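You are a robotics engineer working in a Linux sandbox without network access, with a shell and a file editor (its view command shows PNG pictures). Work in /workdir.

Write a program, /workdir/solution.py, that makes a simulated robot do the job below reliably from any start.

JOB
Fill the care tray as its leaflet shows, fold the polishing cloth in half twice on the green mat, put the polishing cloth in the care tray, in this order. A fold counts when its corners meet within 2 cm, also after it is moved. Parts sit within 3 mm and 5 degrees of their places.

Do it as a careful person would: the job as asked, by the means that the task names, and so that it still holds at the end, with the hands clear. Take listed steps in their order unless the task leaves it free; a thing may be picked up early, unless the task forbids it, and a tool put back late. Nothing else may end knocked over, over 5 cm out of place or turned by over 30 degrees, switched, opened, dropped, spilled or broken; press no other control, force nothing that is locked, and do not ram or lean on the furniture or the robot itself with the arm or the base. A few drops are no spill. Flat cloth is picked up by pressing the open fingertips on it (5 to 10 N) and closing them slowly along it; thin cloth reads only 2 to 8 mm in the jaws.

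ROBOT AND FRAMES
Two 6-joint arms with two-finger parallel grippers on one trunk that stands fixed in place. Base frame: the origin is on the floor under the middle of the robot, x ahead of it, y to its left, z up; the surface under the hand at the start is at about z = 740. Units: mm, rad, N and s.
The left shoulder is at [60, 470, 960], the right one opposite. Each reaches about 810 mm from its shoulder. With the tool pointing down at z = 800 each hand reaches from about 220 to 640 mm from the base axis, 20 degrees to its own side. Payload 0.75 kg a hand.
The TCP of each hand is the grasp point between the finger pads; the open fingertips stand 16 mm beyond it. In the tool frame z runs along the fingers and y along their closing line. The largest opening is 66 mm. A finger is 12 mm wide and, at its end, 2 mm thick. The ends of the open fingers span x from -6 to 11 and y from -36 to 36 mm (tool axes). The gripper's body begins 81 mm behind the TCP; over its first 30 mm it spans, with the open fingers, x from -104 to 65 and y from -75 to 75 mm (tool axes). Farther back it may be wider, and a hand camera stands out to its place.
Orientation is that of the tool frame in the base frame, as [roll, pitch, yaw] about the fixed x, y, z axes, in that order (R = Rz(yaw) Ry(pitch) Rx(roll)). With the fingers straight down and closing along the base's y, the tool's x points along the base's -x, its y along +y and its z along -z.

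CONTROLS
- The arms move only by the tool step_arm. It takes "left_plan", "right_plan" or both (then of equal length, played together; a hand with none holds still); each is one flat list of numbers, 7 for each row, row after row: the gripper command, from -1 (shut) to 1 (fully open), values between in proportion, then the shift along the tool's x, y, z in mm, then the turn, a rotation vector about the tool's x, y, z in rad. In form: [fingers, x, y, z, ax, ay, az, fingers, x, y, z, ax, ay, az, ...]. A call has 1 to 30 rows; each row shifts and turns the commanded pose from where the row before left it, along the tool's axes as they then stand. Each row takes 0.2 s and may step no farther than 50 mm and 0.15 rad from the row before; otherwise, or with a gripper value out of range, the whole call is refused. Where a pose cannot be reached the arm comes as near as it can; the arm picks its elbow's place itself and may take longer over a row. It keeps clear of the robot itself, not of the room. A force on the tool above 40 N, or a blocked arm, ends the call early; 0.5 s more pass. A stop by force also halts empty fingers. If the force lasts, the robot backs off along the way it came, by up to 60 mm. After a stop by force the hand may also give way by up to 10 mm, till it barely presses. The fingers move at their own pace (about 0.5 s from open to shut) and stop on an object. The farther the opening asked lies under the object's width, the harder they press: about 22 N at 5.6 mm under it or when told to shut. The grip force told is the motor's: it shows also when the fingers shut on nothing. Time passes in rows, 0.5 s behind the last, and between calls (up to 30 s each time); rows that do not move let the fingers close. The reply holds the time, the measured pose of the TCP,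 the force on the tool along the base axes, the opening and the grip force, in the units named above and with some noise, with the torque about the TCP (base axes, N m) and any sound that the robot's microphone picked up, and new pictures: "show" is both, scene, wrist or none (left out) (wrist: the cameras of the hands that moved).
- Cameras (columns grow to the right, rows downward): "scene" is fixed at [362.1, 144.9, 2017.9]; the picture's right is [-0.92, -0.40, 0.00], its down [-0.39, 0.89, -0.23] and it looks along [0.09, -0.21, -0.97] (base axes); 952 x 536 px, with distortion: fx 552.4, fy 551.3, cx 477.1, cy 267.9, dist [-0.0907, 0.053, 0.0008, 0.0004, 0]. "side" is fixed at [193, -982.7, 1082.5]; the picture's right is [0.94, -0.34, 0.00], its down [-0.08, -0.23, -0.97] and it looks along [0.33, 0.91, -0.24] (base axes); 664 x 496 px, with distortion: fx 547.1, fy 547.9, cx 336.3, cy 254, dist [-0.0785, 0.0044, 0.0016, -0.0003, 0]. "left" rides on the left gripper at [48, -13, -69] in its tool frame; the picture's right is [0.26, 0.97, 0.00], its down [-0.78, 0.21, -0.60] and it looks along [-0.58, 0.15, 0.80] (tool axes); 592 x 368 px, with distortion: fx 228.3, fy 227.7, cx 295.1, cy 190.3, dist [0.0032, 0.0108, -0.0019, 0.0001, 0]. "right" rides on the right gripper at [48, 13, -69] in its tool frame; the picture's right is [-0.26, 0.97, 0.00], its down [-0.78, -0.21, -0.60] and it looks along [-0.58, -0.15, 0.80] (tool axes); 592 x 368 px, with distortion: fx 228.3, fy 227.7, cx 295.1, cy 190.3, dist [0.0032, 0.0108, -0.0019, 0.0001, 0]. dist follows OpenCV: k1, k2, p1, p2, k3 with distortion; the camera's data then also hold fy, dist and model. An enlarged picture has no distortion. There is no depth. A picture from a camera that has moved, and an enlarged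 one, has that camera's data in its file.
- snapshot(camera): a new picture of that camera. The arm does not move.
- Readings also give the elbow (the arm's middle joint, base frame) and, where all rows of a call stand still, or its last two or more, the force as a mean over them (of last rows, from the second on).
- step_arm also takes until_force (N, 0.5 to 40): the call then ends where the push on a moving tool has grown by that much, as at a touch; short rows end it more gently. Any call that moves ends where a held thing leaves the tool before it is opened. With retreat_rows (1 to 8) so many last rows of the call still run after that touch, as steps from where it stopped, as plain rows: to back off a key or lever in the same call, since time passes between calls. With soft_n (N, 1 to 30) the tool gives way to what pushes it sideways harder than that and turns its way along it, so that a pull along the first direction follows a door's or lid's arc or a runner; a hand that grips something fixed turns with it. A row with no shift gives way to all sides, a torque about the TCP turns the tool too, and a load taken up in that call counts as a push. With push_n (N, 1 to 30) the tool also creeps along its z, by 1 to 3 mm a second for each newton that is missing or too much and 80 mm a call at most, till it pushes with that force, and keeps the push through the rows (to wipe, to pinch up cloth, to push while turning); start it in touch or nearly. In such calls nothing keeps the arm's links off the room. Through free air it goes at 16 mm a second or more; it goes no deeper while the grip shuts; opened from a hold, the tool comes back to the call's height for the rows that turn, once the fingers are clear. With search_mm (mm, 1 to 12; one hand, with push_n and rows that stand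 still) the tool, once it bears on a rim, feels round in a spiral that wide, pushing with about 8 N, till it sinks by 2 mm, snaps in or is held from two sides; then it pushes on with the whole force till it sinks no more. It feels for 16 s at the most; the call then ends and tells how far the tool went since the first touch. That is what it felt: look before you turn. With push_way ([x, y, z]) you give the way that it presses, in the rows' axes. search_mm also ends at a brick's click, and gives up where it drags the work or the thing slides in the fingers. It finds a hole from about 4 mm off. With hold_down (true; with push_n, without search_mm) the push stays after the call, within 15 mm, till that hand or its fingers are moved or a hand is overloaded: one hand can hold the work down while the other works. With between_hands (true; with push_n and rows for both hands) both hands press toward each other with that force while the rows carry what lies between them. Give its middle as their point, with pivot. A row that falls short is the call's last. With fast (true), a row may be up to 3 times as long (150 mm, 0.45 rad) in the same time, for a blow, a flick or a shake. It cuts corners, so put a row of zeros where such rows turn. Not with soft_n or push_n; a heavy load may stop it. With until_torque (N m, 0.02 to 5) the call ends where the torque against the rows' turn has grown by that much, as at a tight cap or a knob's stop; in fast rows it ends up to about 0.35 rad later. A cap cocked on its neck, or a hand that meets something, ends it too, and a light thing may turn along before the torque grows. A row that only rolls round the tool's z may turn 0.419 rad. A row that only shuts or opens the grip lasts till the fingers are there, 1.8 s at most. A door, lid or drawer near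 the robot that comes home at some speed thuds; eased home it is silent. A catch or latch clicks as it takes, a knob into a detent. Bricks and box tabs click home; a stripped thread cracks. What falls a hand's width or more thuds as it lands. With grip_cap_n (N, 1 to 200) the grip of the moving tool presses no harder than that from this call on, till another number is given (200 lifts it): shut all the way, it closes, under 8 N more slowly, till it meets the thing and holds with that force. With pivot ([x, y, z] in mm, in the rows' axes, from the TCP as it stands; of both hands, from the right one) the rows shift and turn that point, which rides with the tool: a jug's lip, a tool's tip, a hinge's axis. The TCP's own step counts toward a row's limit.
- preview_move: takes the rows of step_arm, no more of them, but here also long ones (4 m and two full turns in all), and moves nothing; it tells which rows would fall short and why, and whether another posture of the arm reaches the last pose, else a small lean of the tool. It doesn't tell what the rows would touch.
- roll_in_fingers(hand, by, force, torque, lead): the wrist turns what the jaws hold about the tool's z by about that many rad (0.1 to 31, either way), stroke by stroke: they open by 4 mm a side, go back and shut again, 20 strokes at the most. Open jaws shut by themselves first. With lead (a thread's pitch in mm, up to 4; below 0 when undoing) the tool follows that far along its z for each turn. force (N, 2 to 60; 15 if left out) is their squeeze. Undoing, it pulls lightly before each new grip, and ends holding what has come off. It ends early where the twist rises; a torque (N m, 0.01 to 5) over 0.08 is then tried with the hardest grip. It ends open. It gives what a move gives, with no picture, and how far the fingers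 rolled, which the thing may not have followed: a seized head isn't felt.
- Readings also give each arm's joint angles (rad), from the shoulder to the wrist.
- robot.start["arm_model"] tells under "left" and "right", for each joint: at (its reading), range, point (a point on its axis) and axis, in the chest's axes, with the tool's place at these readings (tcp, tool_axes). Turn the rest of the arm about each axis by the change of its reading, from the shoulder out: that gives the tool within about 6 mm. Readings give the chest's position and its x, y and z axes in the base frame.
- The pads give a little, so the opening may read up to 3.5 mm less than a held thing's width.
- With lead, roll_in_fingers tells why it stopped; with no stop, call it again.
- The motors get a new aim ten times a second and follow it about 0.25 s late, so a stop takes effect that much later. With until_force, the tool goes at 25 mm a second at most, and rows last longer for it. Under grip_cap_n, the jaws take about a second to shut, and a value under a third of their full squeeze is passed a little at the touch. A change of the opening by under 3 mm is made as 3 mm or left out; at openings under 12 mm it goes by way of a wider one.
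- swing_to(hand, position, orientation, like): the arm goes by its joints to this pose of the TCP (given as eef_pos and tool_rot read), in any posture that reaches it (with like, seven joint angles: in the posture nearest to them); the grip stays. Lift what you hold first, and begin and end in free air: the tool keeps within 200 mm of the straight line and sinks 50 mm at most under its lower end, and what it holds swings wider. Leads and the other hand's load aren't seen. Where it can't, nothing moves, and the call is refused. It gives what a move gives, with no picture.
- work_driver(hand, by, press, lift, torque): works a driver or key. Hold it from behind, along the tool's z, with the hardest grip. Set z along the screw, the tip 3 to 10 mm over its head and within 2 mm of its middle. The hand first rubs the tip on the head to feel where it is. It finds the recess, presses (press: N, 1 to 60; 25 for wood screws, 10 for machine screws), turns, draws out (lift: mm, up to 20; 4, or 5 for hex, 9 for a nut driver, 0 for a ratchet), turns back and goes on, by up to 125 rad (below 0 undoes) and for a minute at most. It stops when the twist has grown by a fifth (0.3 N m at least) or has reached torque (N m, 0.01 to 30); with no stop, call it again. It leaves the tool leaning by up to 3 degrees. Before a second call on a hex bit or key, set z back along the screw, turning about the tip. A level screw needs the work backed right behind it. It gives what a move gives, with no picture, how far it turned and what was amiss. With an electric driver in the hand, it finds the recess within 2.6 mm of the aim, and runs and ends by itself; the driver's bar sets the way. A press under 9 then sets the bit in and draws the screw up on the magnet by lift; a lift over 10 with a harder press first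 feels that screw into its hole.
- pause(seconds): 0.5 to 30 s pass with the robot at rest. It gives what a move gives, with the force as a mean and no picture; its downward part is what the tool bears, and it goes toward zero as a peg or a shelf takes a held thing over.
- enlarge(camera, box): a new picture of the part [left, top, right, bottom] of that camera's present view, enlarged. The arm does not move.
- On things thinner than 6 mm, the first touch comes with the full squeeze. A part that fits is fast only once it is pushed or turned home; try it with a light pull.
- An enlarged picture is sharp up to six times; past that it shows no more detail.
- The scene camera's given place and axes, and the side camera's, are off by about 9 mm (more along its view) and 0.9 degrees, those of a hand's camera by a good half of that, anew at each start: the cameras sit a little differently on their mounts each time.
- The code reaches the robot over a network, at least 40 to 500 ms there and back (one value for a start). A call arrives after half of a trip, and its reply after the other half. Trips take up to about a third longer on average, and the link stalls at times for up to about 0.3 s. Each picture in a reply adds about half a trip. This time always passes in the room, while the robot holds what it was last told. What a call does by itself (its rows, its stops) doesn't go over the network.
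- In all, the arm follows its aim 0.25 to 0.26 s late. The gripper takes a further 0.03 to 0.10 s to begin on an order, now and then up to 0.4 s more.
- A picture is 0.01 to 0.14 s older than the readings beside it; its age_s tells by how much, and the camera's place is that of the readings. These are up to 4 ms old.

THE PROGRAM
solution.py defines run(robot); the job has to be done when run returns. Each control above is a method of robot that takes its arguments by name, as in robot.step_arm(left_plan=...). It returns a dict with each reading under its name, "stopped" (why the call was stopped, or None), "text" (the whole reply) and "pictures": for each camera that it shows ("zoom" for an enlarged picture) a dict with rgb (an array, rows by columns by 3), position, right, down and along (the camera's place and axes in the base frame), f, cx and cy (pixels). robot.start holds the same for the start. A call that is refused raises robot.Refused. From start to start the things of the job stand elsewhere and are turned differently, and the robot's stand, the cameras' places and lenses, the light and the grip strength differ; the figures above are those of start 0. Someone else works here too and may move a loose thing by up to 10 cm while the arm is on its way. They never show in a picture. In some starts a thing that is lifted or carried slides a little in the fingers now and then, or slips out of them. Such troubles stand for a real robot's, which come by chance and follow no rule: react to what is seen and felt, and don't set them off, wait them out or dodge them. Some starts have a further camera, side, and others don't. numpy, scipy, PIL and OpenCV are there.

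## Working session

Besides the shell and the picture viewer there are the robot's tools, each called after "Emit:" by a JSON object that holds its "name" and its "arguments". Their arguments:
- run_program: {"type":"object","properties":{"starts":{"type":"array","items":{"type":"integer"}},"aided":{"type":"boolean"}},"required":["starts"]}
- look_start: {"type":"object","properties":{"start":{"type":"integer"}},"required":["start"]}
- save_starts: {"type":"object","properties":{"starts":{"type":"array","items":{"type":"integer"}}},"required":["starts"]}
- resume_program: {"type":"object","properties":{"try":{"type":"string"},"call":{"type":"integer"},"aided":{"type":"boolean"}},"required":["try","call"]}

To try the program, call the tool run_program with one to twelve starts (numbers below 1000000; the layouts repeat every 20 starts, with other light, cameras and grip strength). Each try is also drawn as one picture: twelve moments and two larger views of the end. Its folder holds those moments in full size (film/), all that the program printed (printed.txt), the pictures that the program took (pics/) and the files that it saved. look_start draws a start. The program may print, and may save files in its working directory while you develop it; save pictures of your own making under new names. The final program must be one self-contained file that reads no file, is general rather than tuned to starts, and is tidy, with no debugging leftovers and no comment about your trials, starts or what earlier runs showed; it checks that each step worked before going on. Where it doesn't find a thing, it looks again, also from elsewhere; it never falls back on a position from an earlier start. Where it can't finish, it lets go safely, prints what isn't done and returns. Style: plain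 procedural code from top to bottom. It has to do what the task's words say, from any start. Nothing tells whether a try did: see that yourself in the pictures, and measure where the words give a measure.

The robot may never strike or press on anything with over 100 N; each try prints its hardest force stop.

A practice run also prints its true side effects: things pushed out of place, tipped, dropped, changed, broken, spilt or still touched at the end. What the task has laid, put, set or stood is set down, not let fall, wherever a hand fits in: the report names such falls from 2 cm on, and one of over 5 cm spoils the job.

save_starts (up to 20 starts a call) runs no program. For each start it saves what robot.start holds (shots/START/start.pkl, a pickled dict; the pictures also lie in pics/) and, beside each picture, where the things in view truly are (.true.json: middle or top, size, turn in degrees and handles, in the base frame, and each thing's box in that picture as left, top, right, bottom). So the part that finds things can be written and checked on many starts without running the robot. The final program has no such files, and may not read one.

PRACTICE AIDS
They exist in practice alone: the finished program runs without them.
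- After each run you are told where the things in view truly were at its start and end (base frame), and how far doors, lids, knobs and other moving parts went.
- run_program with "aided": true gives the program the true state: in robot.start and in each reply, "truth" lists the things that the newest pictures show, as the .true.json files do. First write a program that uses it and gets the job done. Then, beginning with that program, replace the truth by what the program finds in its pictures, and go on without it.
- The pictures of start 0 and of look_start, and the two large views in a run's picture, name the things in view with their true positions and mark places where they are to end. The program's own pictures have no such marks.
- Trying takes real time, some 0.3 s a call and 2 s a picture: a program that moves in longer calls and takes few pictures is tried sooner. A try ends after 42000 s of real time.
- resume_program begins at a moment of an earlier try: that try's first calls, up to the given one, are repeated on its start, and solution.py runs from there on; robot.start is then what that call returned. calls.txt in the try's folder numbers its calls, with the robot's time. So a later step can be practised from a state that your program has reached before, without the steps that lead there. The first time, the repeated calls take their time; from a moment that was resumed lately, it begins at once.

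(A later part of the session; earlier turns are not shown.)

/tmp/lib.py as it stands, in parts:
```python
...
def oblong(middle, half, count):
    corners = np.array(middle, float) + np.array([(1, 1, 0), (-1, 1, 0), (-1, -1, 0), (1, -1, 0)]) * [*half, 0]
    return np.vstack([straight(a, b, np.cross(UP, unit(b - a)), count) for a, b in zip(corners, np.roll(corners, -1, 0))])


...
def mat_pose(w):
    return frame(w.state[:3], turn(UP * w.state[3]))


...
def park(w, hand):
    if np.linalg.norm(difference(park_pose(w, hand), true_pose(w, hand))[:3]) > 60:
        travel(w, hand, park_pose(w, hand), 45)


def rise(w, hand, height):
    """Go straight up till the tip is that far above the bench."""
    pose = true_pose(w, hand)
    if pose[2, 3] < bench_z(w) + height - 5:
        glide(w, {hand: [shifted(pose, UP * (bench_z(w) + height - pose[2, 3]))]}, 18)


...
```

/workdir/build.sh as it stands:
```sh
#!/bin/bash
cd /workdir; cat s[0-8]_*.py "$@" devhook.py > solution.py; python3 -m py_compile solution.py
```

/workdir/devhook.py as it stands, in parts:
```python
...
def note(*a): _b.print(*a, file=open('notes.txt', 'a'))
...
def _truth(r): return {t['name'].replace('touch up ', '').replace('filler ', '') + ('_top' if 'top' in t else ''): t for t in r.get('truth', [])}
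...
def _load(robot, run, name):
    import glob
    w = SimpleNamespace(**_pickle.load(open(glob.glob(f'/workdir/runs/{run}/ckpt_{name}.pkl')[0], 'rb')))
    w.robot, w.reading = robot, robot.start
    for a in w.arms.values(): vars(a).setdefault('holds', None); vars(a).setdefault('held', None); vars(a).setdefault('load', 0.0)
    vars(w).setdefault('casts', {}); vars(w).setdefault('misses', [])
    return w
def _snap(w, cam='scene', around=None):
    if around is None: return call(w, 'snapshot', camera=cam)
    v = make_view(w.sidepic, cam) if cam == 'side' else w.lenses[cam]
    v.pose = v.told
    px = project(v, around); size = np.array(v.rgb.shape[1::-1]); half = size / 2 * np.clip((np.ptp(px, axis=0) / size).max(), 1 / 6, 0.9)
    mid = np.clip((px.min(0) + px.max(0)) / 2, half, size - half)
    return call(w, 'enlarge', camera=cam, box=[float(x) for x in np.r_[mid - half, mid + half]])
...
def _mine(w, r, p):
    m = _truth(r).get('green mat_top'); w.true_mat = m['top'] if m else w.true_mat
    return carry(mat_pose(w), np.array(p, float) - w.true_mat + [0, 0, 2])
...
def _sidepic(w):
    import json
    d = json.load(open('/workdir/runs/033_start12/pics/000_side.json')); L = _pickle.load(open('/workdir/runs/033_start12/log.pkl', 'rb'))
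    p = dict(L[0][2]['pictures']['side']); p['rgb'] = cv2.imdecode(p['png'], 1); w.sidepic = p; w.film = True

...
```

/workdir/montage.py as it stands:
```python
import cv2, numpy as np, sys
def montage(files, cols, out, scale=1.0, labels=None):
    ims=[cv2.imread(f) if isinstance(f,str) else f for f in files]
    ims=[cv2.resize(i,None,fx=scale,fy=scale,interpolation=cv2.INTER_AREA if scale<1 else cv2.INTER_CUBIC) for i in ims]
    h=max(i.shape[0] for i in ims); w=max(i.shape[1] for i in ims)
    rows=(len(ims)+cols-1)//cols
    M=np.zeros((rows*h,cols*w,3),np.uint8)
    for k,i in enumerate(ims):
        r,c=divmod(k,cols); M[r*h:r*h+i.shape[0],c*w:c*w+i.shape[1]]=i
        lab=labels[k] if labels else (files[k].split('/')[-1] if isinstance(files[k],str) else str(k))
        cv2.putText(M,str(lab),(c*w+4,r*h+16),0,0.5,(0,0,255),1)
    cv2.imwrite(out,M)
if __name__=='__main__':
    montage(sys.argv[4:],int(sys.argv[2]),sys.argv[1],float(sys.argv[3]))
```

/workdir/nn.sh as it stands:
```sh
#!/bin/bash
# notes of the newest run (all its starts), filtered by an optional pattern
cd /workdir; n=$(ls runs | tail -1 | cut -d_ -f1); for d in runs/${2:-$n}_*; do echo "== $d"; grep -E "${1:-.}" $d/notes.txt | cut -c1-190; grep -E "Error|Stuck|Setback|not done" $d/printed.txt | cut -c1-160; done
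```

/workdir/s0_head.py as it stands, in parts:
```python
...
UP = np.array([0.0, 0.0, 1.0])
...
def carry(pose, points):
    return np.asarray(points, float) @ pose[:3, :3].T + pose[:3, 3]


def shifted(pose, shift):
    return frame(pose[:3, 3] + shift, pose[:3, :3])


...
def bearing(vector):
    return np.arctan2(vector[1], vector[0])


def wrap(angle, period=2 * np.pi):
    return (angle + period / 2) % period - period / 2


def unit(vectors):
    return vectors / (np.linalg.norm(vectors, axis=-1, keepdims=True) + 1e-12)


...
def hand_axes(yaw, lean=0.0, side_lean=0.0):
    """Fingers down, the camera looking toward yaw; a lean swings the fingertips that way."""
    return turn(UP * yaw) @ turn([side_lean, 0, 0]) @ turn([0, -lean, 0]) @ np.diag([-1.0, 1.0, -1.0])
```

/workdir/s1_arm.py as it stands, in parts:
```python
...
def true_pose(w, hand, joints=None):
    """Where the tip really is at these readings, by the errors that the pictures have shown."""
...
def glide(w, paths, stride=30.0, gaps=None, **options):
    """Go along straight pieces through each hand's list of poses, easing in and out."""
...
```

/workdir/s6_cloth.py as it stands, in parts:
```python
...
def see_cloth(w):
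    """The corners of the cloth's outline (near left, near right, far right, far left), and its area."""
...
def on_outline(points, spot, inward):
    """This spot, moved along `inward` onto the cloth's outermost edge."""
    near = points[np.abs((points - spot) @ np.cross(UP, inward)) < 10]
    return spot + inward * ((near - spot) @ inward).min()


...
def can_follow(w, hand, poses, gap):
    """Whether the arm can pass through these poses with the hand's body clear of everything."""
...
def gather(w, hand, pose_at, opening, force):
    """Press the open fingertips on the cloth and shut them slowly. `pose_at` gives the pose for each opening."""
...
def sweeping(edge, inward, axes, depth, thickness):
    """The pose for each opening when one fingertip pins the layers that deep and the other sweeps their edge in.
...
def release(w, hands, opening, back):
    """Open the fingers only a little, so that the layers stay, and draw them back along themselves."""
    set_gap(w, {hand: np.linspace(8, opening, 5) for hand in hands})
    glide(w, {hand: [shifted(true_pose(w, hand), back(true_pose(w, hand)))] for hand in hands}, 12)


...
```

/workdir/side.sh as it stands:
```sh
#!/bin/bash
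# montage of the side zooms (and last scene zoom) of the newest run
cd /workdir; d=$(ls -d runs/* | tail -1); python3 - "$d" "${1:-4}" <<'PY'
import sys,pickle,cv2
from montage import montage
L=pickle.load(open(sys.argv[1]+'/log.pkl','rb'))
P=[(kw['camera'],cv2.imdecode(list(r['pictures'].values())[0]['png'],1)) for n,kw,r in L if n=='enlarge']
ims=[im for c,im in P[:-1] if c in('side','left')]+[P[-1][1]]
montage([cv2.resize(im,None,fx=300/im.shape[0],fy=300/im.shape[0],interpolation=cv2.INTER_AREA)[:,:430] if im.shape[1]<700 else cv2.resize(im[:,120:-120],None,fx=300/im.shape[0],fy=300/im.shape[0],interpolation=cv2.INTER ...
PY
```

```bash
cd /workdir && cat s5_parts.py
```

```text
# ---------------------------------------------------------------- keeping clear

def solid(corners, step):
    """Points that fill a block whose 8 corners are ordered as a 2 x 2 x 2 array."""
    corners = np.reshape(corners, (2, 2, 2, 3)).astype(float)
    shares = [np.linspace(0, 1, 2 + int(np.linalg.norm(np.diff(corners, axis=k), axis=-1).max() / step)) for k in range(3)]
    return np.einsum("ia,jb,kc,abcd->ijkd", *[np.c_[1 - share, share] for share in shares], corners, optimize=True).reshape(-1, 3)


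def hand_points(gap):
    body = [[(x, y, z) for x in xs for y in ys for z in zs] for xs, ys, zs in HAND_BODY]
    return np.vstack([solid(block, 7) for block in finger_blocks(gap)] + [solid(block, 12) for block in body])


def corners_of(name, pose):
    return carry(pose, np.vstack([corners for _, corners in pieces_of(name)]))


def moving_points(w, hand):
    """Points of the hand and of the part that it holds, in the tip frame."""
    arm, points = w.arms[hand], hand_points(max(w.arms[hand].gap, w.reading[hand + "_finger_gap"]))
    return np.vstack([points, corners_of(arm.holds, arm.held)]) if arm.holds else points


def room_around(w, points, apart_from=None):
    """How near these points come to the bench, the tray or a known thing. Room below counts fourfold."""
    local = carry(np.linalg.inv(tray_pose(w)), points)
    beyond, height = (np.abs(local[:, :2]) - TRAY_HALF).max(1), local[:, 2]
    rim = np.maximum(np.abs(beyond + TRAY_WALL / 2) - TRAY_WALL / 2, height - TRAY_TOP)
    insert = np.maximum(np.maximum(beyond, local[:, 0] - INSERT_END), 4 * (height - INSERT_TOP))
    return min([rim.min(), insert.min(), 4 * height.min()] +
               [distance_to(name, pose, points).min() for name, pose in w.parts.items() if name != apart_from])


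def roll_of(w, hand, pose):
    """How far the wrist is turned away from straight ahead."""
    return wrap(bearing(pose[:3, 1]) - np.pi / 2 - bearing(pose[:3, 3] - w.arms[hand].shoulder))


def way_between(w, hand, start, end):
    """Poses from start to end, with the wrist turning the way that its range allows."""
    yaws = [bearing(pose[:3, 3] - w.arms[hand].shoulder) + roll_of(w, hand, pose) for pose in (start, end)]
    first, last = (turn(-UP * yaw) @ pose[:3, :3] for yaw, pose in zip(yaws, (start, end)))
    return [frame(start[:3, 3] + share * (end[:3, 3] - start[:3, 3]),
                  turn(UP * np.interp(share, (0, 1), yaws)) @ turn(share * turn_of(last @ first.T)) @ first)
            for share in np.linspace(0, 1, 25)]


def travel(w, hand, goal, stride=30.0):
    """Come down on a pose, by a way just high enough that the hand and its load pass over everything."""
    points, way = moving_points(w, hand), way_between(w, hand, true_pose(w, hand), shifted(goal, UP * 20))
    lows = [carry(pose, points)[:, 2].min() - bench_z(w) for pose in way]
    for level in range(22, 220, 10):
        lifted = [shifted(pose, UP * max(0, level - low)) for pose, low in zip(way, lows)]
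        if all(room_around(w, carry(pose, points)) > 16 for pose in lifted):
            break
    glide(w, {hand: lifted + [goal]}, stride)


def park(w, hand):
    if np.linalg.norm(difference(park_pose(w, hand), true_pose(w, hand))[:3]) > 60:
        travel(w, hand, park_pose(w, hand), 45)


def rise(w, hand, height):
    """Go straight up till the tip is that far above the bench."""
    pose = true_pose(w, hand)
    if pose[2, 3] < bench_z(w) + height - 5:
        glide(w, {hand: [shifted(pose, UP * (bench_z(w) + height - pose[2, 3]))]}, 18)


# ---------------------------------------------------------------- choosing how to hold a part
# A hold is the part's pose in the tip frame.

def like_places(name, pose, price=0.0):
    """This pose with the part turned about its height in every way that leaves it as it was."""
    return [(price, pose @ frame(0, turn(UP * angle))) for angle in ANY_TURN[::12 if "box" in PARTS[name] else 1]]


def standing_places(name, spot):
    """Ways to stand a part on this spot. A stick is best turned so that it faces both arms."""
    return [(8 * ("box" in PARTS[name]) * abs(wrap(yaw - np.pi / 4, np.pi / 2)), frame(spot, turn(UP * yaw))) for yaw in ANY_TURN]


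def lying_places(w, hand, name, spot):
    """Ways to lay a part on this spot with its top toward that arm, which can then stand it up."""
    toward = bearing(w.arms[hand].shoulder - spot)
    return [(4 * abs(wrap(bearing(pose[:3, 2]) - toward)), pose @ frame(0, turn(UP * roll)))
            for pose in lying(name, spot) for roll in (0, np.pi) if abs(wrap(bearing(pose[:3, 2]) - toward)) < 0.7]


def width_in(name, held):
    shape = PARTS[name]
    if "box" in shape:
        return 2 * np.abs(held[1, :2]) @ shape["box"]
    return shape["width"]


def gripped(name, held):
    """The hold once the jaws have centred the part and set it square between them."""
    angle = bearing(held[1, :2])
    angle -= wrap(angle, np.pi / 2) if "box" in PARTS[name] else 0
    pivot = carry(held, UP * -(held[:3, 3] @ held[:3, 2]))
    squaring = turn(np.cross(held[:3, :3] @ heading(angle), [0, 1, 0]))
    return frame(pivot * [1, 0, 1], squaring) @ frame(-pivot) @ held


def ways_to_hold(name, upright):
    """Holds with their prices. A lying part is held aslant, so that the hand can stand it up."""
    shape = PARTS[name]
    sides = [(side + off, 25 * abs(off)) for side in (0, np.pi / 2) for off in (0, -0.3, 0.3)] if "box" in shape else [(0, 0)]
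    leans = (12, 0, 20, 28, 36, 44, -12, -24) if upright else (56, 48, 64, 76, 90, 104, 120, 132, -48, -56, -70, -90, -110, -130)
    for side, price in sides:
        for rank, height in enumerate(shape["grips"]):
            for lean in leans:
                axes = hand_axes(side, np.radians(lean))
                grip = frame(UP * height + (6 if upright else 2.5) * axes[:, 2], axes)
                yield price + 2 * rank + abs(abs(lean) - leans[0]) / 8 + 2 * (lean < 0), np.linalg.inv(grip)


def best_place(w, hand, name, held, places, opening):
    """Of these priced poses of a held part, the one that suits the hand best, and its whole price."""
    options, best, points = [], (np.inf, None), hand_points(min(OPEN, width_in(name, held) + opening))
    for price, place in places:
        pose = place @ np.linalg.inv(held)
        if abs(pose[2, 1]) < 0.15 and pose[2, 2] < -0.2:
            spare = min(reach_to_spare(w, hand, shifted(pose, UP * lift)) for lift in (0, 90))
            if spare > 8:
                options.append((price + roll_of(w, hand, pose) ** 2 + max(0, 45 - spare) ** 2 / 200, place, pose))
    for price, place, pose in sorted(options, key=lambda option: option[0]):
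        room = room_around(w, carry(pose, points), name) if price < best[0] else 0
        if room > 1.5:
            best = min(best, (price + max(0, 10 - room) ** 2 / 4, place), key=lambda pair: pair[0])
    return best


def choose_hold(w, hand, name, goals):
    """The price of bringing a part to one of these poses, the best hold, and the part's pose as turned for it."""
    best = (np.inf, None, None)
    for price, held in sorted(ways_to_hold(name, w.parts[name][2, 2] > 0.9), key=lambda way: way[0]):
        if price < best[0]:
            taking, place = best_place(w, hand, name, held, like_places(name, w.parts[name]), 16)
            if price + taking < best[0]:
                putting = best_place(w, hand, name, gripped(name, held), goals, 9)[0]
                best = min(best, (price + taking + putting, held, place), key=lambda plan: plan[0])
    return best


# ---------------------------------------------------------------- finding the parts

def spots_around(w, middle, half, step):
    return [ground_under(w, point) for point in ground_grid(middle, half, step, 0).reshape(-1, 3)]


def look_at_spots(w, camera, spots, margin):
    return look(w, camera, np.vstack([np.add(spots, (x, y, z)) for x in (-margin, margin) for y in (-margin, margin) for z in (0, 90)]))


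def guesses_at(w, name, spots, stances):
    in_stand = [w.parts["stand"] @ frame((0, y, 4)) for y in (-40, 40)] if "pen" in name and "stand" in w.parts else []
    return in_stand + [pose for spot in spots for stance in stances for pose in stance(name, spot)]


def hunt(w, name):
    """Look for a thing all over the bench, standing or fallen: from above, then through the hands' cameras."""
    stances, best = (standing,) if name == "stand" else (standing, lying), (0.0, None)
    last = w.parts[name][:3, 3] if name in w.parts else carry(mat_pose(w), (0, 300, 0))
    areas = [last] + sorted((carry(mat_pose(w), (x, y, 0)) for x in (-90, 190) for y in (-420, -140, 140, 420)),
                            key=lambda area: np.linalg.norm(area - last))
    for area in areas:
        spots = spots_around(w, area, (100, 100), 100)
        found = search(w, look_at_spots(w, "scene", spots, 70), name, guesses_at(w, name, spots, stances), 60)
        best = max(best, found, key=lambda found: found[0])
        note('   hunt', name, area, round(found[0], 2), None if found[1] is None else found[1][:3, 2:].T.ravel())
        if best[0] > 0.62:
            return best[1]
    for area in areas[:5] if best[1] is None else [best[1][:3, 3]] + areas[:4]:
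        hand = "left" if area[1] > 0 else "right"
        way = (area - w.arms[hand].shoulder) * [1, 1, 0]
        outlook = w.arms[hand].shoulder + unit(way) * np.clip(np.linalg.norm(way) - 90, 260, 530)
        travel(w, hand, frame([*outlook[:2], bench_z(w) + 190], hand_axes(bearing(way))), 45)
        view = look(w, hand)
        score, pose = search(w, view, name, guesses_at(w, name, spots_around(w, area, (120, 120), 60), stances), 35)
        note('   hunt', hand, name, area, round(score, 2), None if pose is None else pose[:3, 2:].T.ravel())
        park(w, hand)
        if score > 0.62:
            return pose
    if best[0] < 0.45:
        raise Stuck(f"the {name} was not found")
    return best[1]


def find_parts(w):
    """Make sure of every part that is not in the tray or in a hand, where it was or else anew."""
    zone = spots_around(w, carry(mat_pose(w), (40, 330, 0)), (220, 165), 110)
    names = [name for name in PARTS if name not in w.seated and name not in [arm.holds for arm in w.arms.values()]]
    if "stand" not in w.parts:
        view, names = look_at_spots(w, "scene", zone, 50), ["stand"] + names
    elif names:
        view = look_at_spots(w, "scene", [w.parts[name][:3, 3] for name in names], 60)
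    lost = []
    for name in names:
        if name in w.parts:
            score, pose = search(w, view, name, [w.parts[name]], 5)
        else:
            score, pose = search(w, view, name, guesses_at(w, name, [] if "pen" in name else zone, (standing,)), 10 if "pen" in name else 70)
        note('   seen', name, round(score, 2), '' if name not in w.parts or pose is None else (pose - w.parts[name])[:3, 3])
        if score > (0.36 if name in w.parts else 0.5):
            w.parts[name] = pose
        else:
            lost.append(name)
    for name in lost:
        w.parts[name] = hunt(w, name)


def relay_spot(w, view, name):
    """A free, even place on the cloth or mat that both hands reach well."""
    best = (np.inf, None)
    for spot in carry(mat_pose(w), ground_grid((0, 0), np.subtract(MAT_HALF, 35), 10, 0)).reshape(-1, 3):
        price = max(np.linalg.norm(spot - arm.shoulder) for arm in w.arms.values()) + abs(spot[1]) / 4
        price += 1.2 * max(0, w.state[0] - MAT_HALF[0] + 70 - spot[0])
        if price < best[0]:
            yellow = is_yellow(colours_at(view, ring(spot + UP * MAT_TOP, PARTS[name]["width"] / 2 + 18, 12)[:, 0]))
            price += 8 * min(yellow.sum(), (~yellow).sum()) + 3 * max(0, 70 - room_around(w, spot[None] + UP * 30, name))
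            best = min(best, (price, spot + UP * (CLOTH_TOP if yellow.mean() > 0.5 else MAT_TOP)), key=lambda pair: pair[0])
    return best[1]


def look_over(w):
    """With both hands out of the way, see where the tray and the parts are now."""
    for hand in HANDS:
        park(w, hand)
    before = tray_pose(w)
    if not follow_tray(w) and not any(find_tray(w, look(w, "scene")) for _ in range(2)):
        raise Stuck("the care tray was not found")
    note('   tray', difference(tray_pose(w), before)[[0, 1, 5]] * [1, 1, 57])
    find_parts(w)


# ---------------------------------------------------------------- taking and setting down

def look_at_part(w, hand, name, pose, margin=14.0):
    return look(w, hand, np.vstack([corners_of(name, pose) + margin * heading(k * np.pi / 2) for k in range(4)]))


def best_fit(w, view, name, guesses, spread, reach):
    """Fit from one guess after the other, till a fit is good."""
    best = (guesses[0], 0.0)
    for guess in guesses:
        best = max(best, fit_part(w, view, name, guess, spread, reach), key=lambda fit: fit[1])
        if best[1] > 0.72:
            break
    return best


def take(w, hand, name, held):
    """Look at a part from close by, come down on it and grip it."""
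    arm, pose = w.arms[hand], w.parts[name]
    grip = pose @ np.linalg.inv(held)
    arm.gap = min(OPEN, width_in(name, held) + 16)
    height = corners_of(name, pose)[:, 2].max() + 18 - grip[2, 3]
    outlook = shifted(grip, height * (UP - grip[:3, 2] * [1, 1, 0]))
    while room_around(w, carry(outlook, moving_points(w, hand))) < 10:
        outlook = shifted(outlook, UP * 10)
    travel(w, hand, outlook, 40)
    guesses = [pose] + [shifted(pose, 7 * heading(angle)) for angle in ANY_TURN[::4]]
    pose, edges = best_fit(w, look_at_part(w, hand, name, pose), name, guesses, np.diag([4, 4, 1.2, 0.02, 0.02, 0.3]), 6)
    note(name, hand, 'moved', difference(pose, w.parts[name])[:3], round(edges, 2), 'lean', np.degrees(np.arccos(-grip[2, 2])).round(), 'yaw', np.degrees(bearing(grip[:3, 1]) - np.pi / 2).round(), 'spare', round(reach_to_spare(w, hand, grip)), 'room', round(room_around(w, carry(grip, moving_points(w, hand)), name), 1))
    if edges < 0.5:
        w.misses.append((name, middle_of(name, w.parts[name])))
        raise Setback(f"the {name} is not where it was")
    w.parts[name], grip = pose, pose @ np.linalg.inv(held)
    travel(w, hand, shifted(grip, UP * 14), 20)
    for attempt in range(3):
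        glide(w, {hand: [grip]}, 6)
        miss = carry(np.linalg.inv(grip), true_pose(w, hand)[:3, 3])
        note('   miss', miss)
        if np.abs(miss).max() < 3.5 or attempt == 2:
            break
        glide(w, {hand: [shifted(grip, UP * 30), shifted(grip, UP * 14)]}, 8)
    opening, width = arm.gap, width_in(name, gripped(name, held))
    set_gap(w, {hand: np.r_[np.linspace(opening, width - 2, 5), 0, 0]})
    gap = w.reading[hand + "_finger_gap"]
    note('   shut', _state(w, [hand]))
    if not width - 5 < gap < width + 3:
        set_gap(w, {hand: [opening] * 2})
        raise Setback(f"the {hand} hand did not get the {name}")
    arm.holds, arm.load, arm.held = name, gap, gripped(name, np.linalg.inv(true_pose(w, hand)) @ w.parts.pop(name))


def check_hold(w, hand, view=None):
    """See how the part sits in the fingers: it may have slid down or swung about the pads."""
    arm = w.arms[hand]
    view = view or look_at_part(w, hand, arm.holds, true_pose(w, hand) @ arm.held, 20)
    check_grip(w, hand)
    tip = view.pose @ np.linalg.inv(arm.lens)
    pads, guess = carry(tip, (0, 0, -8)), tip @ arm.held
    spread = np.c_[np.kron(np.eye(2), tip[:3, :3]) * [0.5, 0.5, 0.5, 0.015, 0.06, 0.02], np.r_[3 * UP, 0, 0, 0]]
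    spread[:3] += np.cross(spread[3:].T, guess[:3, 3] - pads).T
    guesses = [frame(pads - UP * slide, turn(tip[:3, 1] * swing)) @ frame(-pads) @ guess
               for swing in (0, 0.13, -0.13, 0.26, -0.26) for slide in (0, 7, 14)]
    pose, edges = best_fit(w, view, arm.holds, guesses, spread, 4)
    note('   hold', (np.linalg.inv(tip) @ pose - arm.held)[:3, 3], 'tilt', np.degrees(np.cross(guess[:3, 2], pose[:3, 2]) @ tip[:3, :3]), round(edges, 2))
    if edges > 0.4:
        arm.held = np.linalg.inv(tip) @ pose


def let_go(w, hand, opening):
    arm, gap = w.arms[hand], w.reading[hand + "_finger_gap"]
    w.parts[arm.holds], arm.holds = true_pose(w, hand) @ arm.held, None
    set_gap(w, {hand: np.minimum(OPEN, gap + np.array([-3, 0, 3, opening, opening]))})


def foot_of(w, hand):
    return true_pose(w, hand) @ w.arms[hand].held


def set_down(w, hand, places):
    """Set the held part down in one of these poses, a little firmly, so that it is not let fall."""
    arm, name = w.arms[hand], w.arms[hand].holds
    place = best_place(w, hand, name, arm.held, places, 9)[1]
    if place is None:
        place = foot_of(w, hand)
        place = shifted(place, places[0][1][:3, 3] - place[:3, 3] + UP * (place[2, 3] - corners_of(name, place)[:, 2].min()))

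    def over(height):
        return shifted(place, UP * height) @ np.linalg.inv(arm.held)

    travel(w, hand, over(18))
    check_hold(w, hand)
    glide(w, {hand: [over(18), over(8)]}, 6)
    for depth in (2.5, 4, 6):
        touched = glide(w, {hand: [over(-depth)]}, 2.5, until_force=6)
        note('   down', touched, (foot_of(w, hand) - place)[:3, 3], np.degrees(np.cross(place[:3, 2], foot_of(w, hand)[:3, 2])), _state(w, [hand]))
        if foot_of(w, hand)[2, 3] < place[2, 3] + depth - 2:
            break
    let_go(w, hand, min(26, 9 + room_around(w, carry(true_pose(w, hand), moving_points(w, hand)))))
    w.parts[name] = shifted(place, (w.parts[name] - place)[:3, 3] * [1, 1, 0])
    rise(w, hand, PARTS[name]["height"] + 25)


def look_at_hole(w, name):
    """From one picture, see how the part sits in the right hand and where exactly its hole is."""
    mouth = carry(hole_pose(w, name), UP * HOLE_DEPTH)
    view = look(w, "right", np.vstack([ring(mouth, 50, 8)[:, 0], true_pose(w, "right")[:3, 3]]))
    check_hold(w, "right", view)
    for other, place in [*w.parts.items(), (name, foot_of(w, "right"))]:
        for _, corners in pieces_of(other):
            hide(view, carry(place, corners), 3)
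    w.spread[TRAY, TRAY] += np.diag([2.0, 2.0, 0.008]) ** 2
    before = hole_pose(w, name)[:3, 3] - true_pose(w, 'right')[:3, 3]
    found = calibrate(w, view, ["holes"], 7 * pixels_per_mm(view, mouth))
    note('   holes', found, hole_pose(w, name)[:3, 3] - true_pose(w, 'right')[:3, 3] - before)
    return found


def seat(w, name):
    """Put the part in the right hand into its hole. Returns whether it went in.

    The hand tilts a little on its way down, so that all joints keep running and none sticks."""
    hand, arm = "right", w.arms["right"]
    place = best_place(w, hand, name, arm.held, like_places(name, hole_pose(w, name)), 9)[1]
    if place is None:
        return False
    spin, errors, allowance = np.linalg.inv(hole_pose(w, name)) @ place, [], np.zeros(3)
    tilts = [0.003 * heading(bearing(place[:3, 3] - arm.shoulder) + angle) for angle in ANY_TURN[3::6]]

    def over(height, tilt=np.zeros(3)):
        twist = np.r_[allowance + UP * (HOLE_DEPTH + height), tilt * max(height, -5)]
        return nudged(hole_pose(w, name) @ spin, twist) @ np.linalg.inv(arm.held)

    def miss():
        return (foot_of(w, hand) - hole_pose(w, name))[:3, 3]

    for attempt in range(8):
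        camera_side = over(0)[:3, 0]
        for height in (22, 45):
            travel(w, hand, shifted(over(height), -(22 + (33 + height) * camera_side[2]) * camera_side * [1, 1, 0]))
            if look_at_hole(w, name):
                break
        else:
            raise Setback(f"the hole for the {name} is not where it was")
        joints = joints_for(w, hand, over(0), read_joints(w, hand))
        tilt = max(tilts, key=lambda tilt: np.abs(joints_for(w, hand, over(15, tilt), joints) - joints)[:5].min())
        glide(w, {hand: [over(max(30, height), tilt), over(12, tilt)]}, 8)
        glide(w, {hand: [over(level, tilt) for level in (0, -5, -HOLE_DEPTH - 4)]}, 3, until_force=3.5)
        note('   went', miss(), w.reading['right_force'])
        if 3 < miss()[2] < HOLE_DEPTH - 3 or miss()[2] > HOLE_DEPTH + 3:
            glide(w, {hand: [shifted(true_pose(w, hand), -UP * (miss()[2] + 4))]}, 3, until_force=5)
            note('   more', miss(), w.reading['right_force'])
        if miss()[2] < 4:
            check_hold(w, hand)
        if miss()[2] < 4:
            let_go(w, hand, 9)
            w.seated.append(name)
            rise(w, hand, PARTS[name]["height"] + 25)
            return True
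        errors.append((miss() - allowance) * [1, 1, 0])
        allowance = 0.25 * attempt * heading(2.4 * attempt) - np.sum(errors, axis=0) / (len(errors) + 1.5)
        glide(w, {hand: [shifted(true_pose(w, hand), UP * (HOLE_DEPTH + 22 - miss()[2]))]}, 7)
    return False


def stand_for_right(w, name, spot):
    """Stand a part on the spot. A fallen one may first have to be laid there the other way round."""
    for laying in (False, True):
        goals = {hand: lying_places(w, hand, name, spot) if laying else standing_places(name, spot) for hand in HANDS}
        plans = {hand: choose_hold(w, hand, name, goals[hand]) for hand in HANDS}
        hand = min(HANDS, key=lambda hand: plans[hand][0])
        if plans[hand][1] is not None:
            _, held, w.parts[name] = plans[hand]
            take(w, hand, name, held)
            set_down(w, hand, goals[hand])
            if laying:
                raise Setback(f"the {name} had to be turned round")
            return
    raise Stuck(f"the {name} is out of reach")


def bring_to_tray(w, name):
    """Take a part with the right hand and seat it. One out of its reach is first stood on the mat for it."""
    look_over(w)
    spot, goals = relay_spot(w, look(w, "scene"), name), like_places(name, hole_pose(w, name))
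    if w.arms["left"].holds:
        set_down(w, "left", standing_places(name, spot))
    elif not w.arms["right"].holds and (w.parts[name][2, 2] < 0.9 or choose_hold(w, "right", name, goals)[0] > 5):
        stand_for_right(w, name, spot)
    park(w, "left")
    if not w.arms["right"].holds:
        _, held, place = choose_hold(w, "right", name, goals)
        if held is None:
            raise Setback(f"the right hand has no hold on the {name}")
        w.parts[name] = place
        take(w, "right", name, held)
    if not seat(w, name):
        set_down(w, "right", standing_places(name, spot))
        raise Setback(f"the {name} did not go into its hole")


def persist(w, what, step, *arguments, tries=8):
    """Repeat a step after each setback, that often at the most."""
    for attempt in range(tries):
        try:
            for hand in HANDS if attempt else ():
                rise(w, hand, 130)
            return step(w, *arguments)
        except Setback as setback:
            print(f"Trying again: {setback}")
            note('SETBACK', setback, len(w.robot.log))
    raise Stuck(f"{what} failed {tries} times")
```

View /workdir/start0/pics/000_scene.png

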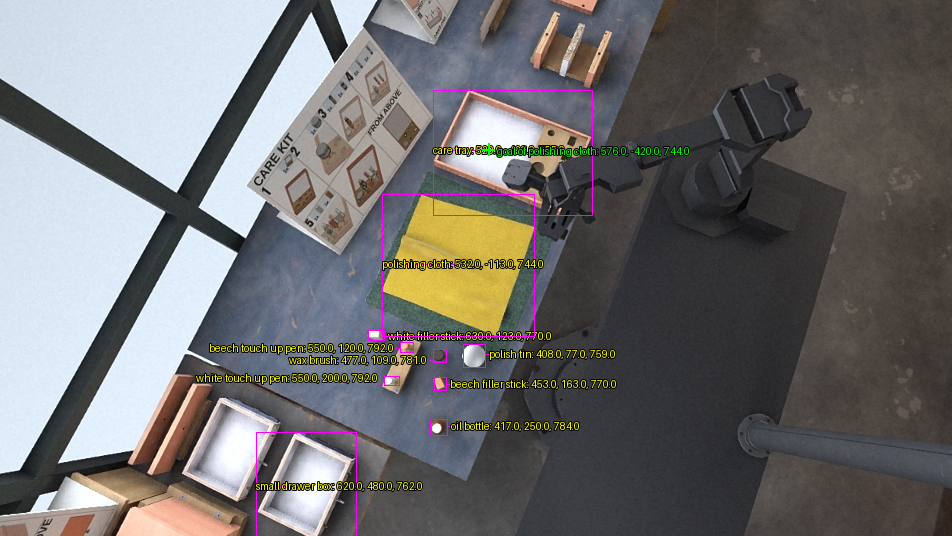

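```bash
cd /workdir && cat > q3.py <<'EOF'
def rel(w, tag):
    r = _snap(w, 'scene', carry(mat_pose(w), oblong((-60, -60, 0), (140, 140), 2)[:, 0])); c = _truth(r).get('polishing cloth')
    if c is None: note(tag, 'not seen'); return
    C = carry(np.linalg.inv(mat_pose(w)), _mine(w, r, c['own_corners']))
    note(tag, 'worst', round(max(np.linalg.norm(a - b) for a in C for b in C)), 'bottom..top', C[[1, 2, 3, 0]].round().astype(int).tolist())
def trial(w, mode, depth, thick, share, force):
    corners, points = see_cloth(w)
    hand = 'right'
    if mode == 'diag':
        edge, inward = corners[2], unit(corners[0] - corners[2])
    else:
        first, second = corners[{'side': [2, 1], 'far': [2, 3]}[mode]]
        edge, inward = first + (second - first) * share, unit(np.cross(UP, second - first))
        inward *= np.sign(inward @ (corners.mean(0) - edge))
    edge = on_outline(points, edge, inward)
    yaw = wrap(bearing(inward) - np.pi / 2 - 0.6, np.pi) + 0.6
    plans = [sweeping(edge, inward, hand_axes(yaw, lean), depth, thick) for lean in np.radians([0, 8, 15, 22, 30, 38])]
    pose_at = next(p for p in plans if can_follow(w, hand, [p(depth + 8), p(0)], 26))
    note('TRIAL', mode, depth, thick, share, force)
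    try: gather(w, hand, pose_at, float(depth + 8), force)
    except Setback as e: note(e); rise(w, hand, 80); return
    start = true_pose(w, hand); rel(w, '   shut'); _film2(w, hand)
    glide(w, {hand: [shifted(start, UP * 45 + inward * 8)]}, 8)
    rel(w, f"   lifted {w.reading['right_finger_gap']} {w.reading['right_finger_force']}"); _film2(w, hand)
    glide(w, {hand: [shifted(start, UP * 5)]}, 8)
    release(w, [hand], 30, lambda pose: UP * 80)
    park(w, hand); rel(w, '   after')
def _film2(w, hand):
    p = true_pose(w, hand)[:3, 3]
    _snap(w, 'side', np.array([p + (x, y, z) for x in (-90, 90) for y in (-60, 60) for z in (-60, 50)]))
def run(robot):
    w = _load(robot, '047_start12', 'fold2'); _sidepic(w)
    rel(w, 'start')
    trial(w, 'side', 38, 7, 0.3, 7.0)
    trial(w, 'side', 38, 6, 0.3, 7.0)
    trial(w, 'diag', 46, 7, 0, 7.0)
EOF
./build.sh q3.py
```

```text
(no output)
```

Emit:
{"name": "resume_program", "arguments": {"try": "047_start12", "call": 87, "aided": true}}

```text
start 12: the program ran to its end; ended at 301 s after 56 calls; force stops 0; side effects: none; picture: runs/049_start12/film.png
truly, at the start (base frame, mm): polish tin middle [421.0, 244.0, 758.0], turned 155.0 degrees; oil bottle middle [331.0, 229.0, 784.0], turned -67.0 degrees; wax brush middle [479.0, 377.0, 781.0], turned -111.0 degrees; beech touch up pen middle [500.0, 220.0, 792.0], turned -90.0 degrees; white touch up pen middle [500.0, 300.0, 792.0], turned -90.0 degrees; beech filler stick middle [665.0, 277.0, 770.0], turned -81.0 degrees; white filler stick middle [698.0, 192.0, 770.0], turned -148.0 degrees; polishing cloth middle [475.0, -19.0, 744.0], its own corners [[323.0, 108.0, 743.0], [340.0, -169.0, 743.0], [626.0, -137.0, 743.0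], [611.0, 118.0, 743.0]], 94% lying open; green mat top [470.0, -15.0, 742.0], turned -90.0 degrees; care tray top [526.0, -320.0, 744.0], turned -90.0 degrees; care tray middle [470.0, -320.0, 755.0], turned -90.0 degrees; small drawer box middle [570.0, 580.0, 762.0], turned -90.0 degrees
truly, at the end (base frame, mm): polish tin middle [421.0, 244.0, 758.0], turned 155.0 degrees; oil bottle middle [331.0, 229.0, 784.0], turned -67.0 degrees; wax brush middle [479.0, 377.0, 781.0], turned -111.0 degrees; beech touch up pen middle [500.0, 220.0, 792.0], turned -90.0 degrees; white touch up pen middle [500.0, 300.0, 792.0], turned -90.0 degrees; beech filler stick middle [665.0, 277.0, 770.0], turned -81.0 degrees; white filler stick middle [698.0, 192.0, 770.0], turned -148.0 degrees; polishing cloth middle [391.0, -63.0, 746.0], its own corners [[479.0, -112.0, 753.0], [456.0, -112.0, 743.0], [459.0, -113.0, 744.0], [472.0, -118.0, 750.0]], 28% lying open; green mat top [470.0, -15.0, 742.0], turned -90.0 degrees; care tray top [526.0, -320.0, 744.0], turned -90.0 degrees; riser side middle [365.0, -630.0, 780.0], turned 90.0 degrees; riser divider middle [435.0, -630.0, 780.0], turned 90.0 degrees; riser side middle [505.0, -630.0, 780.0], turned 90.0 degrees; care tray middle [470.0, -320.0, 755.0], turned -90.0 degrees; small drawer box middle [570.0, 580.0, 762.0], turned -90.0 degrees
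cpu 3.2
```

```bash
cd /workdir && ./nn.sh; ./side.sh 4
```

```text
== runs/049_start12
start worst 9 bottom..top [[-17, -122, 4], [-16, -119, 5], [-18, -124, 7], [-16, -115, 9]]
   cloth [[-160, 17], [-160, -123], [-19, -125], [-15, 17]] area 210
TRIAL side 38 7 0.3 7.0
   shut [3. 0. 2.] [6. 1. 2.] 5.0 22
   shut worst 15 bottom..top [[-20, -102, 3], [-15, -100, 5], [-17, -105, 13], [-12, -101, 16]]
   lifted 3.2 18.3 worst 61 bottom..top [[-17, -105, 4], [-18, -90, 53], [-18, -95, 63], [-14, -91, 63]]
   after worst 9 bottom..top [[-16, -105, 3], [-16, -106, 4], [-11, -112, 6], [-9, -107, 9]]
   cloth [[-167, 14], [-149, -126], [-11, -113], [-24, 31]] area 212
TRIAL side 38 6 0.3 7.0
   !! 26 stopped in row 1 (right hand): the held thing left the tool; the commanded pose is now the measured one
   shut [-0. -1.  2.] [5. 1. 4.] 5.4 17
   shut worst 18 bottom..top [[-21, -94, 6], [-19, -95, 7], [-6, -96, 11], [-7, -98, 17]]
   lifted 3.2 23.0 worst 30 bottom..top [[-24, -84, 43], [-22, -84, 45], [-12, -85, 50], [-17, -68, 68]]
   after worst 12 bottom..top [[-12, -97, 3], [-11, -97, 5], [-3, -99, 6], [-1, -95, 8]]
   cloth [[-169, 13], [-146, -122], [-2, -99], [-29, 40]] area 213
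TRIAL diag 46 7 0 7.0
   !! 44 stopped in row 1 (right hand): the held thing left the tool; the commanded pose is now the measured one
   shut [-0. -1.  2.] [ 6. -7.  3.] 3.6 22
   shut worst 31 bottom..top [[-19, -98, 4], [-28, -86, 8], [-24, -87, 16], [-15, -80, 29]]
   lifted 3.2 23.2 worst 73 bottom..top [[-14, -97, 4], [-32, -85, 54], [-27, -86, 62], [-18, -79, 75]]
   after worst 25 bottom..top [[-14, -97, 3], [-11, -98, 4], [2, -103, 10], [9, -97, 13]]
```

View /workdir/v/a.png

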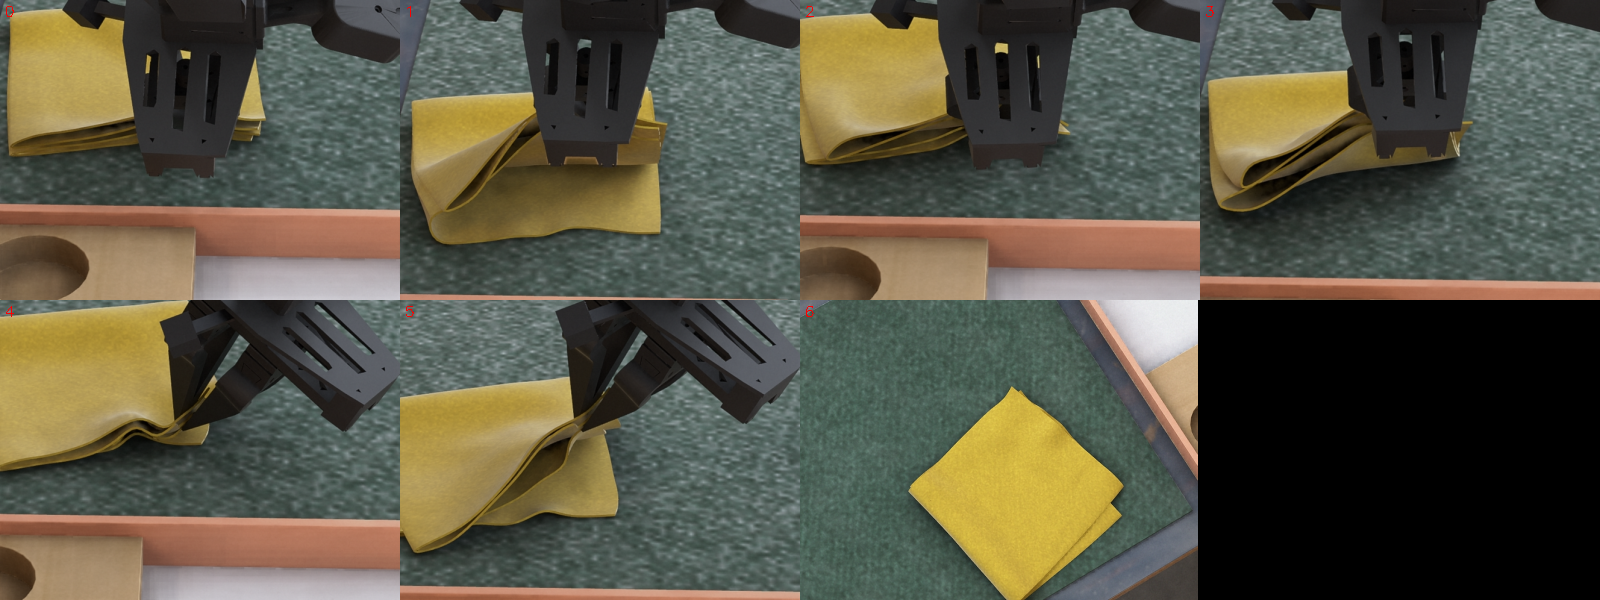

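```bash
cd /workdir && python3 - <<'EOF'
s=open('q3.py').read()
s=s[:s.index("    trial(w, 'side', 38, 7")]+"""    trial(w, 'side', 40, 5, 0.35, 11.0)
    trial(w, 'side', 40, 4.2, 0.35, 11.0)
    trial(w, 'side', 46, 5, 0.35, 11.0)
"""
open('q3.py','w').write(s)
EOF
./build.sh q3.py
```

```text
(no output)
```

Emit:
{"name": "resume_program", "arguments": {"try": "047_start12", "call": 87, "aided": true}}

```text
start 12: the program ran to its end; ended at 290 s after 45 calls; force stops 1, the hardest at 41 N; side effects: none; picture: runs/050_start12/film.png
truly, at the start (base frame, mm): polish tin middle [421.0, 244.0, 758.0], turned 155.0 degrees; oil bottle middle [331.0, 229.0, 784.0], turned -67.0 degrees; wax brush middle [479.0, 377.0, 781.0], turned -111.0 degrees; beech touch up pen middle [500.0, 220.0, 792.0], turned -90.0 degrees; white touch up pen middle [500.0, 300.0, 792.0], turned -90.0 degrees; beech filler stick middle [665.0, 277.0, 770.0], turned -81.0 degrees; white filler stick middle [698.0, 192.0, 770.0], turned -148.0 degrees; polishing cloth middle [475.0, -19.0, 744.0], its own corners [[323.0, 108.0, 743.0], [340.0, -169.0, 743.0], [626.0, -137.0, 743.0], [611.0, 118.0, 743.0]], 94% lying open; green mat top [470.0, -15.0, 742.0], turned -90.0 degrees; care tray top [526.0, -320.0, 744.0], turned -90.0 degrees; care tray middle [470.0, -320.0, 755.0], turned -90.0 degrees; small drawer box middle [570.0, 580.0, 762.0], turned -90.0 degrees
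truly, at the end (base frame, mm): polish tin middle [421.0, 244.0, 758.0], turned 155.0 degrees; oil bottle middle [331.0, 229.0, 784.0], turned -67.0 degrees; wax brush middle [479.0, 377.0, 781.0], turned -111.0 degrees; beech touch up pen middle [500.0, 220.0, 792.0], turned -90.0 degrees; white touch up pen middle [500.0, 300.0, 792.0], turned -90.0 degrees; beech filler stick middle [665.0, 277.0, 770.0], turned -81.0 degrees; white filler stick middle [698.0, 192.0, 770.0], turned -148.0 degrees; polishing cloth middle [388.0, -64.0, 746.0], its own corners [[462.0, -124.0, 751.0], [451.0, -126.0, 743.0], [455.0, -124.0, 743.0], [457.0, -129.0, 745.0]], 26% lying open; green mat top [470.0, -15.0, 742.0], turned -90.0 degrees; care tray top [526.0, -320.0, 744.0], turned -90.0 degrees; riser side middle [365.0, -630.0, 780.0], turned 90.0 degrees; riser divider middle [435.0, -630.0, 780.0], turned 90.0 degrees; riser side middle [505.0, -630.0, 780.0], turned 90.0 degrees; care tray middle [470.0, -320.0, 755.0], turned -90.0 degrees; small drawer box middle [570.0, 580.0, 762.0], turned -90.0 degrees
cpu 2.7
```

```bash
cd /workdir && ./nn.sh; ./side.sh 4
```

```text
== runs/050_start12
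start worst 9 bottom..top [[-17, -122, 4], [-16, -119, 5], [-18, -124, 7], [-16, -115, 9]]
   cloth [[-160, 17], [-160, -123], [-19, -125], [-15, 17]] area 210
TRIAL side 40 5 0.35 11.0
   !! 8 stopped in row 10 (right hand): the force on the tool passed its limit at 41 N (the readings are from after th
stopped in row 10 (right hand): the force on the tool passed its limit at 41 N (the readings are from after the stop); the commanded pose is now the measured one
   cloth [[-160, 17], [-161, -122], [-19, -125], [-14, 16]] area 210
TRIAL side 40 4.2 0.35 11.0
   !! 17 stopped in row 4 (right hand): the held thing left the tool; the commanded pose is now the measured one
   shut [ 4. -1.  2.] [ 7. -4.  3.] 4.3 18
   shut worst 39 bottom..top [[-24, -112, 6], [-23, -113, 11], [-21, -118, 16], [-17, -90, 38]]
   lifted 4.0 17.5 worst 50 bottom..top [[-30, -109, 38], [-25, -104, 46], [-22, -110, 54], [-19, -76, 74]]
   after worst 10 bottom..top [[-17, -118, 3], [-15, -117, 4], [-11, -124, 5], [-8, -119, 8]]
   cloth [[-160, 10], [-149, -131], [-11, -124], [-17, 19]] area 211
TRIAL side 46 5 0.35 11.0
   shut [2. 1. 2.] [ 3. -0.  2.] 4.3 20
   shut worst 30 bottom..top [[-31, -108, 6], [-23, -105, 13], [-17, -111, 18], [-11, -102, 27]]
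   lifted 4.0 18.8 worst 30 bottom..top [[-33, -96, 41], [-31, -96, 47], [-17, -93, 60], [-14, -90, 63]]
   after worst 14 bottom..top [[-19, -111, 3], [-15, -109, 3], [-13, -114, 5], [-8, -109, 11]]
```

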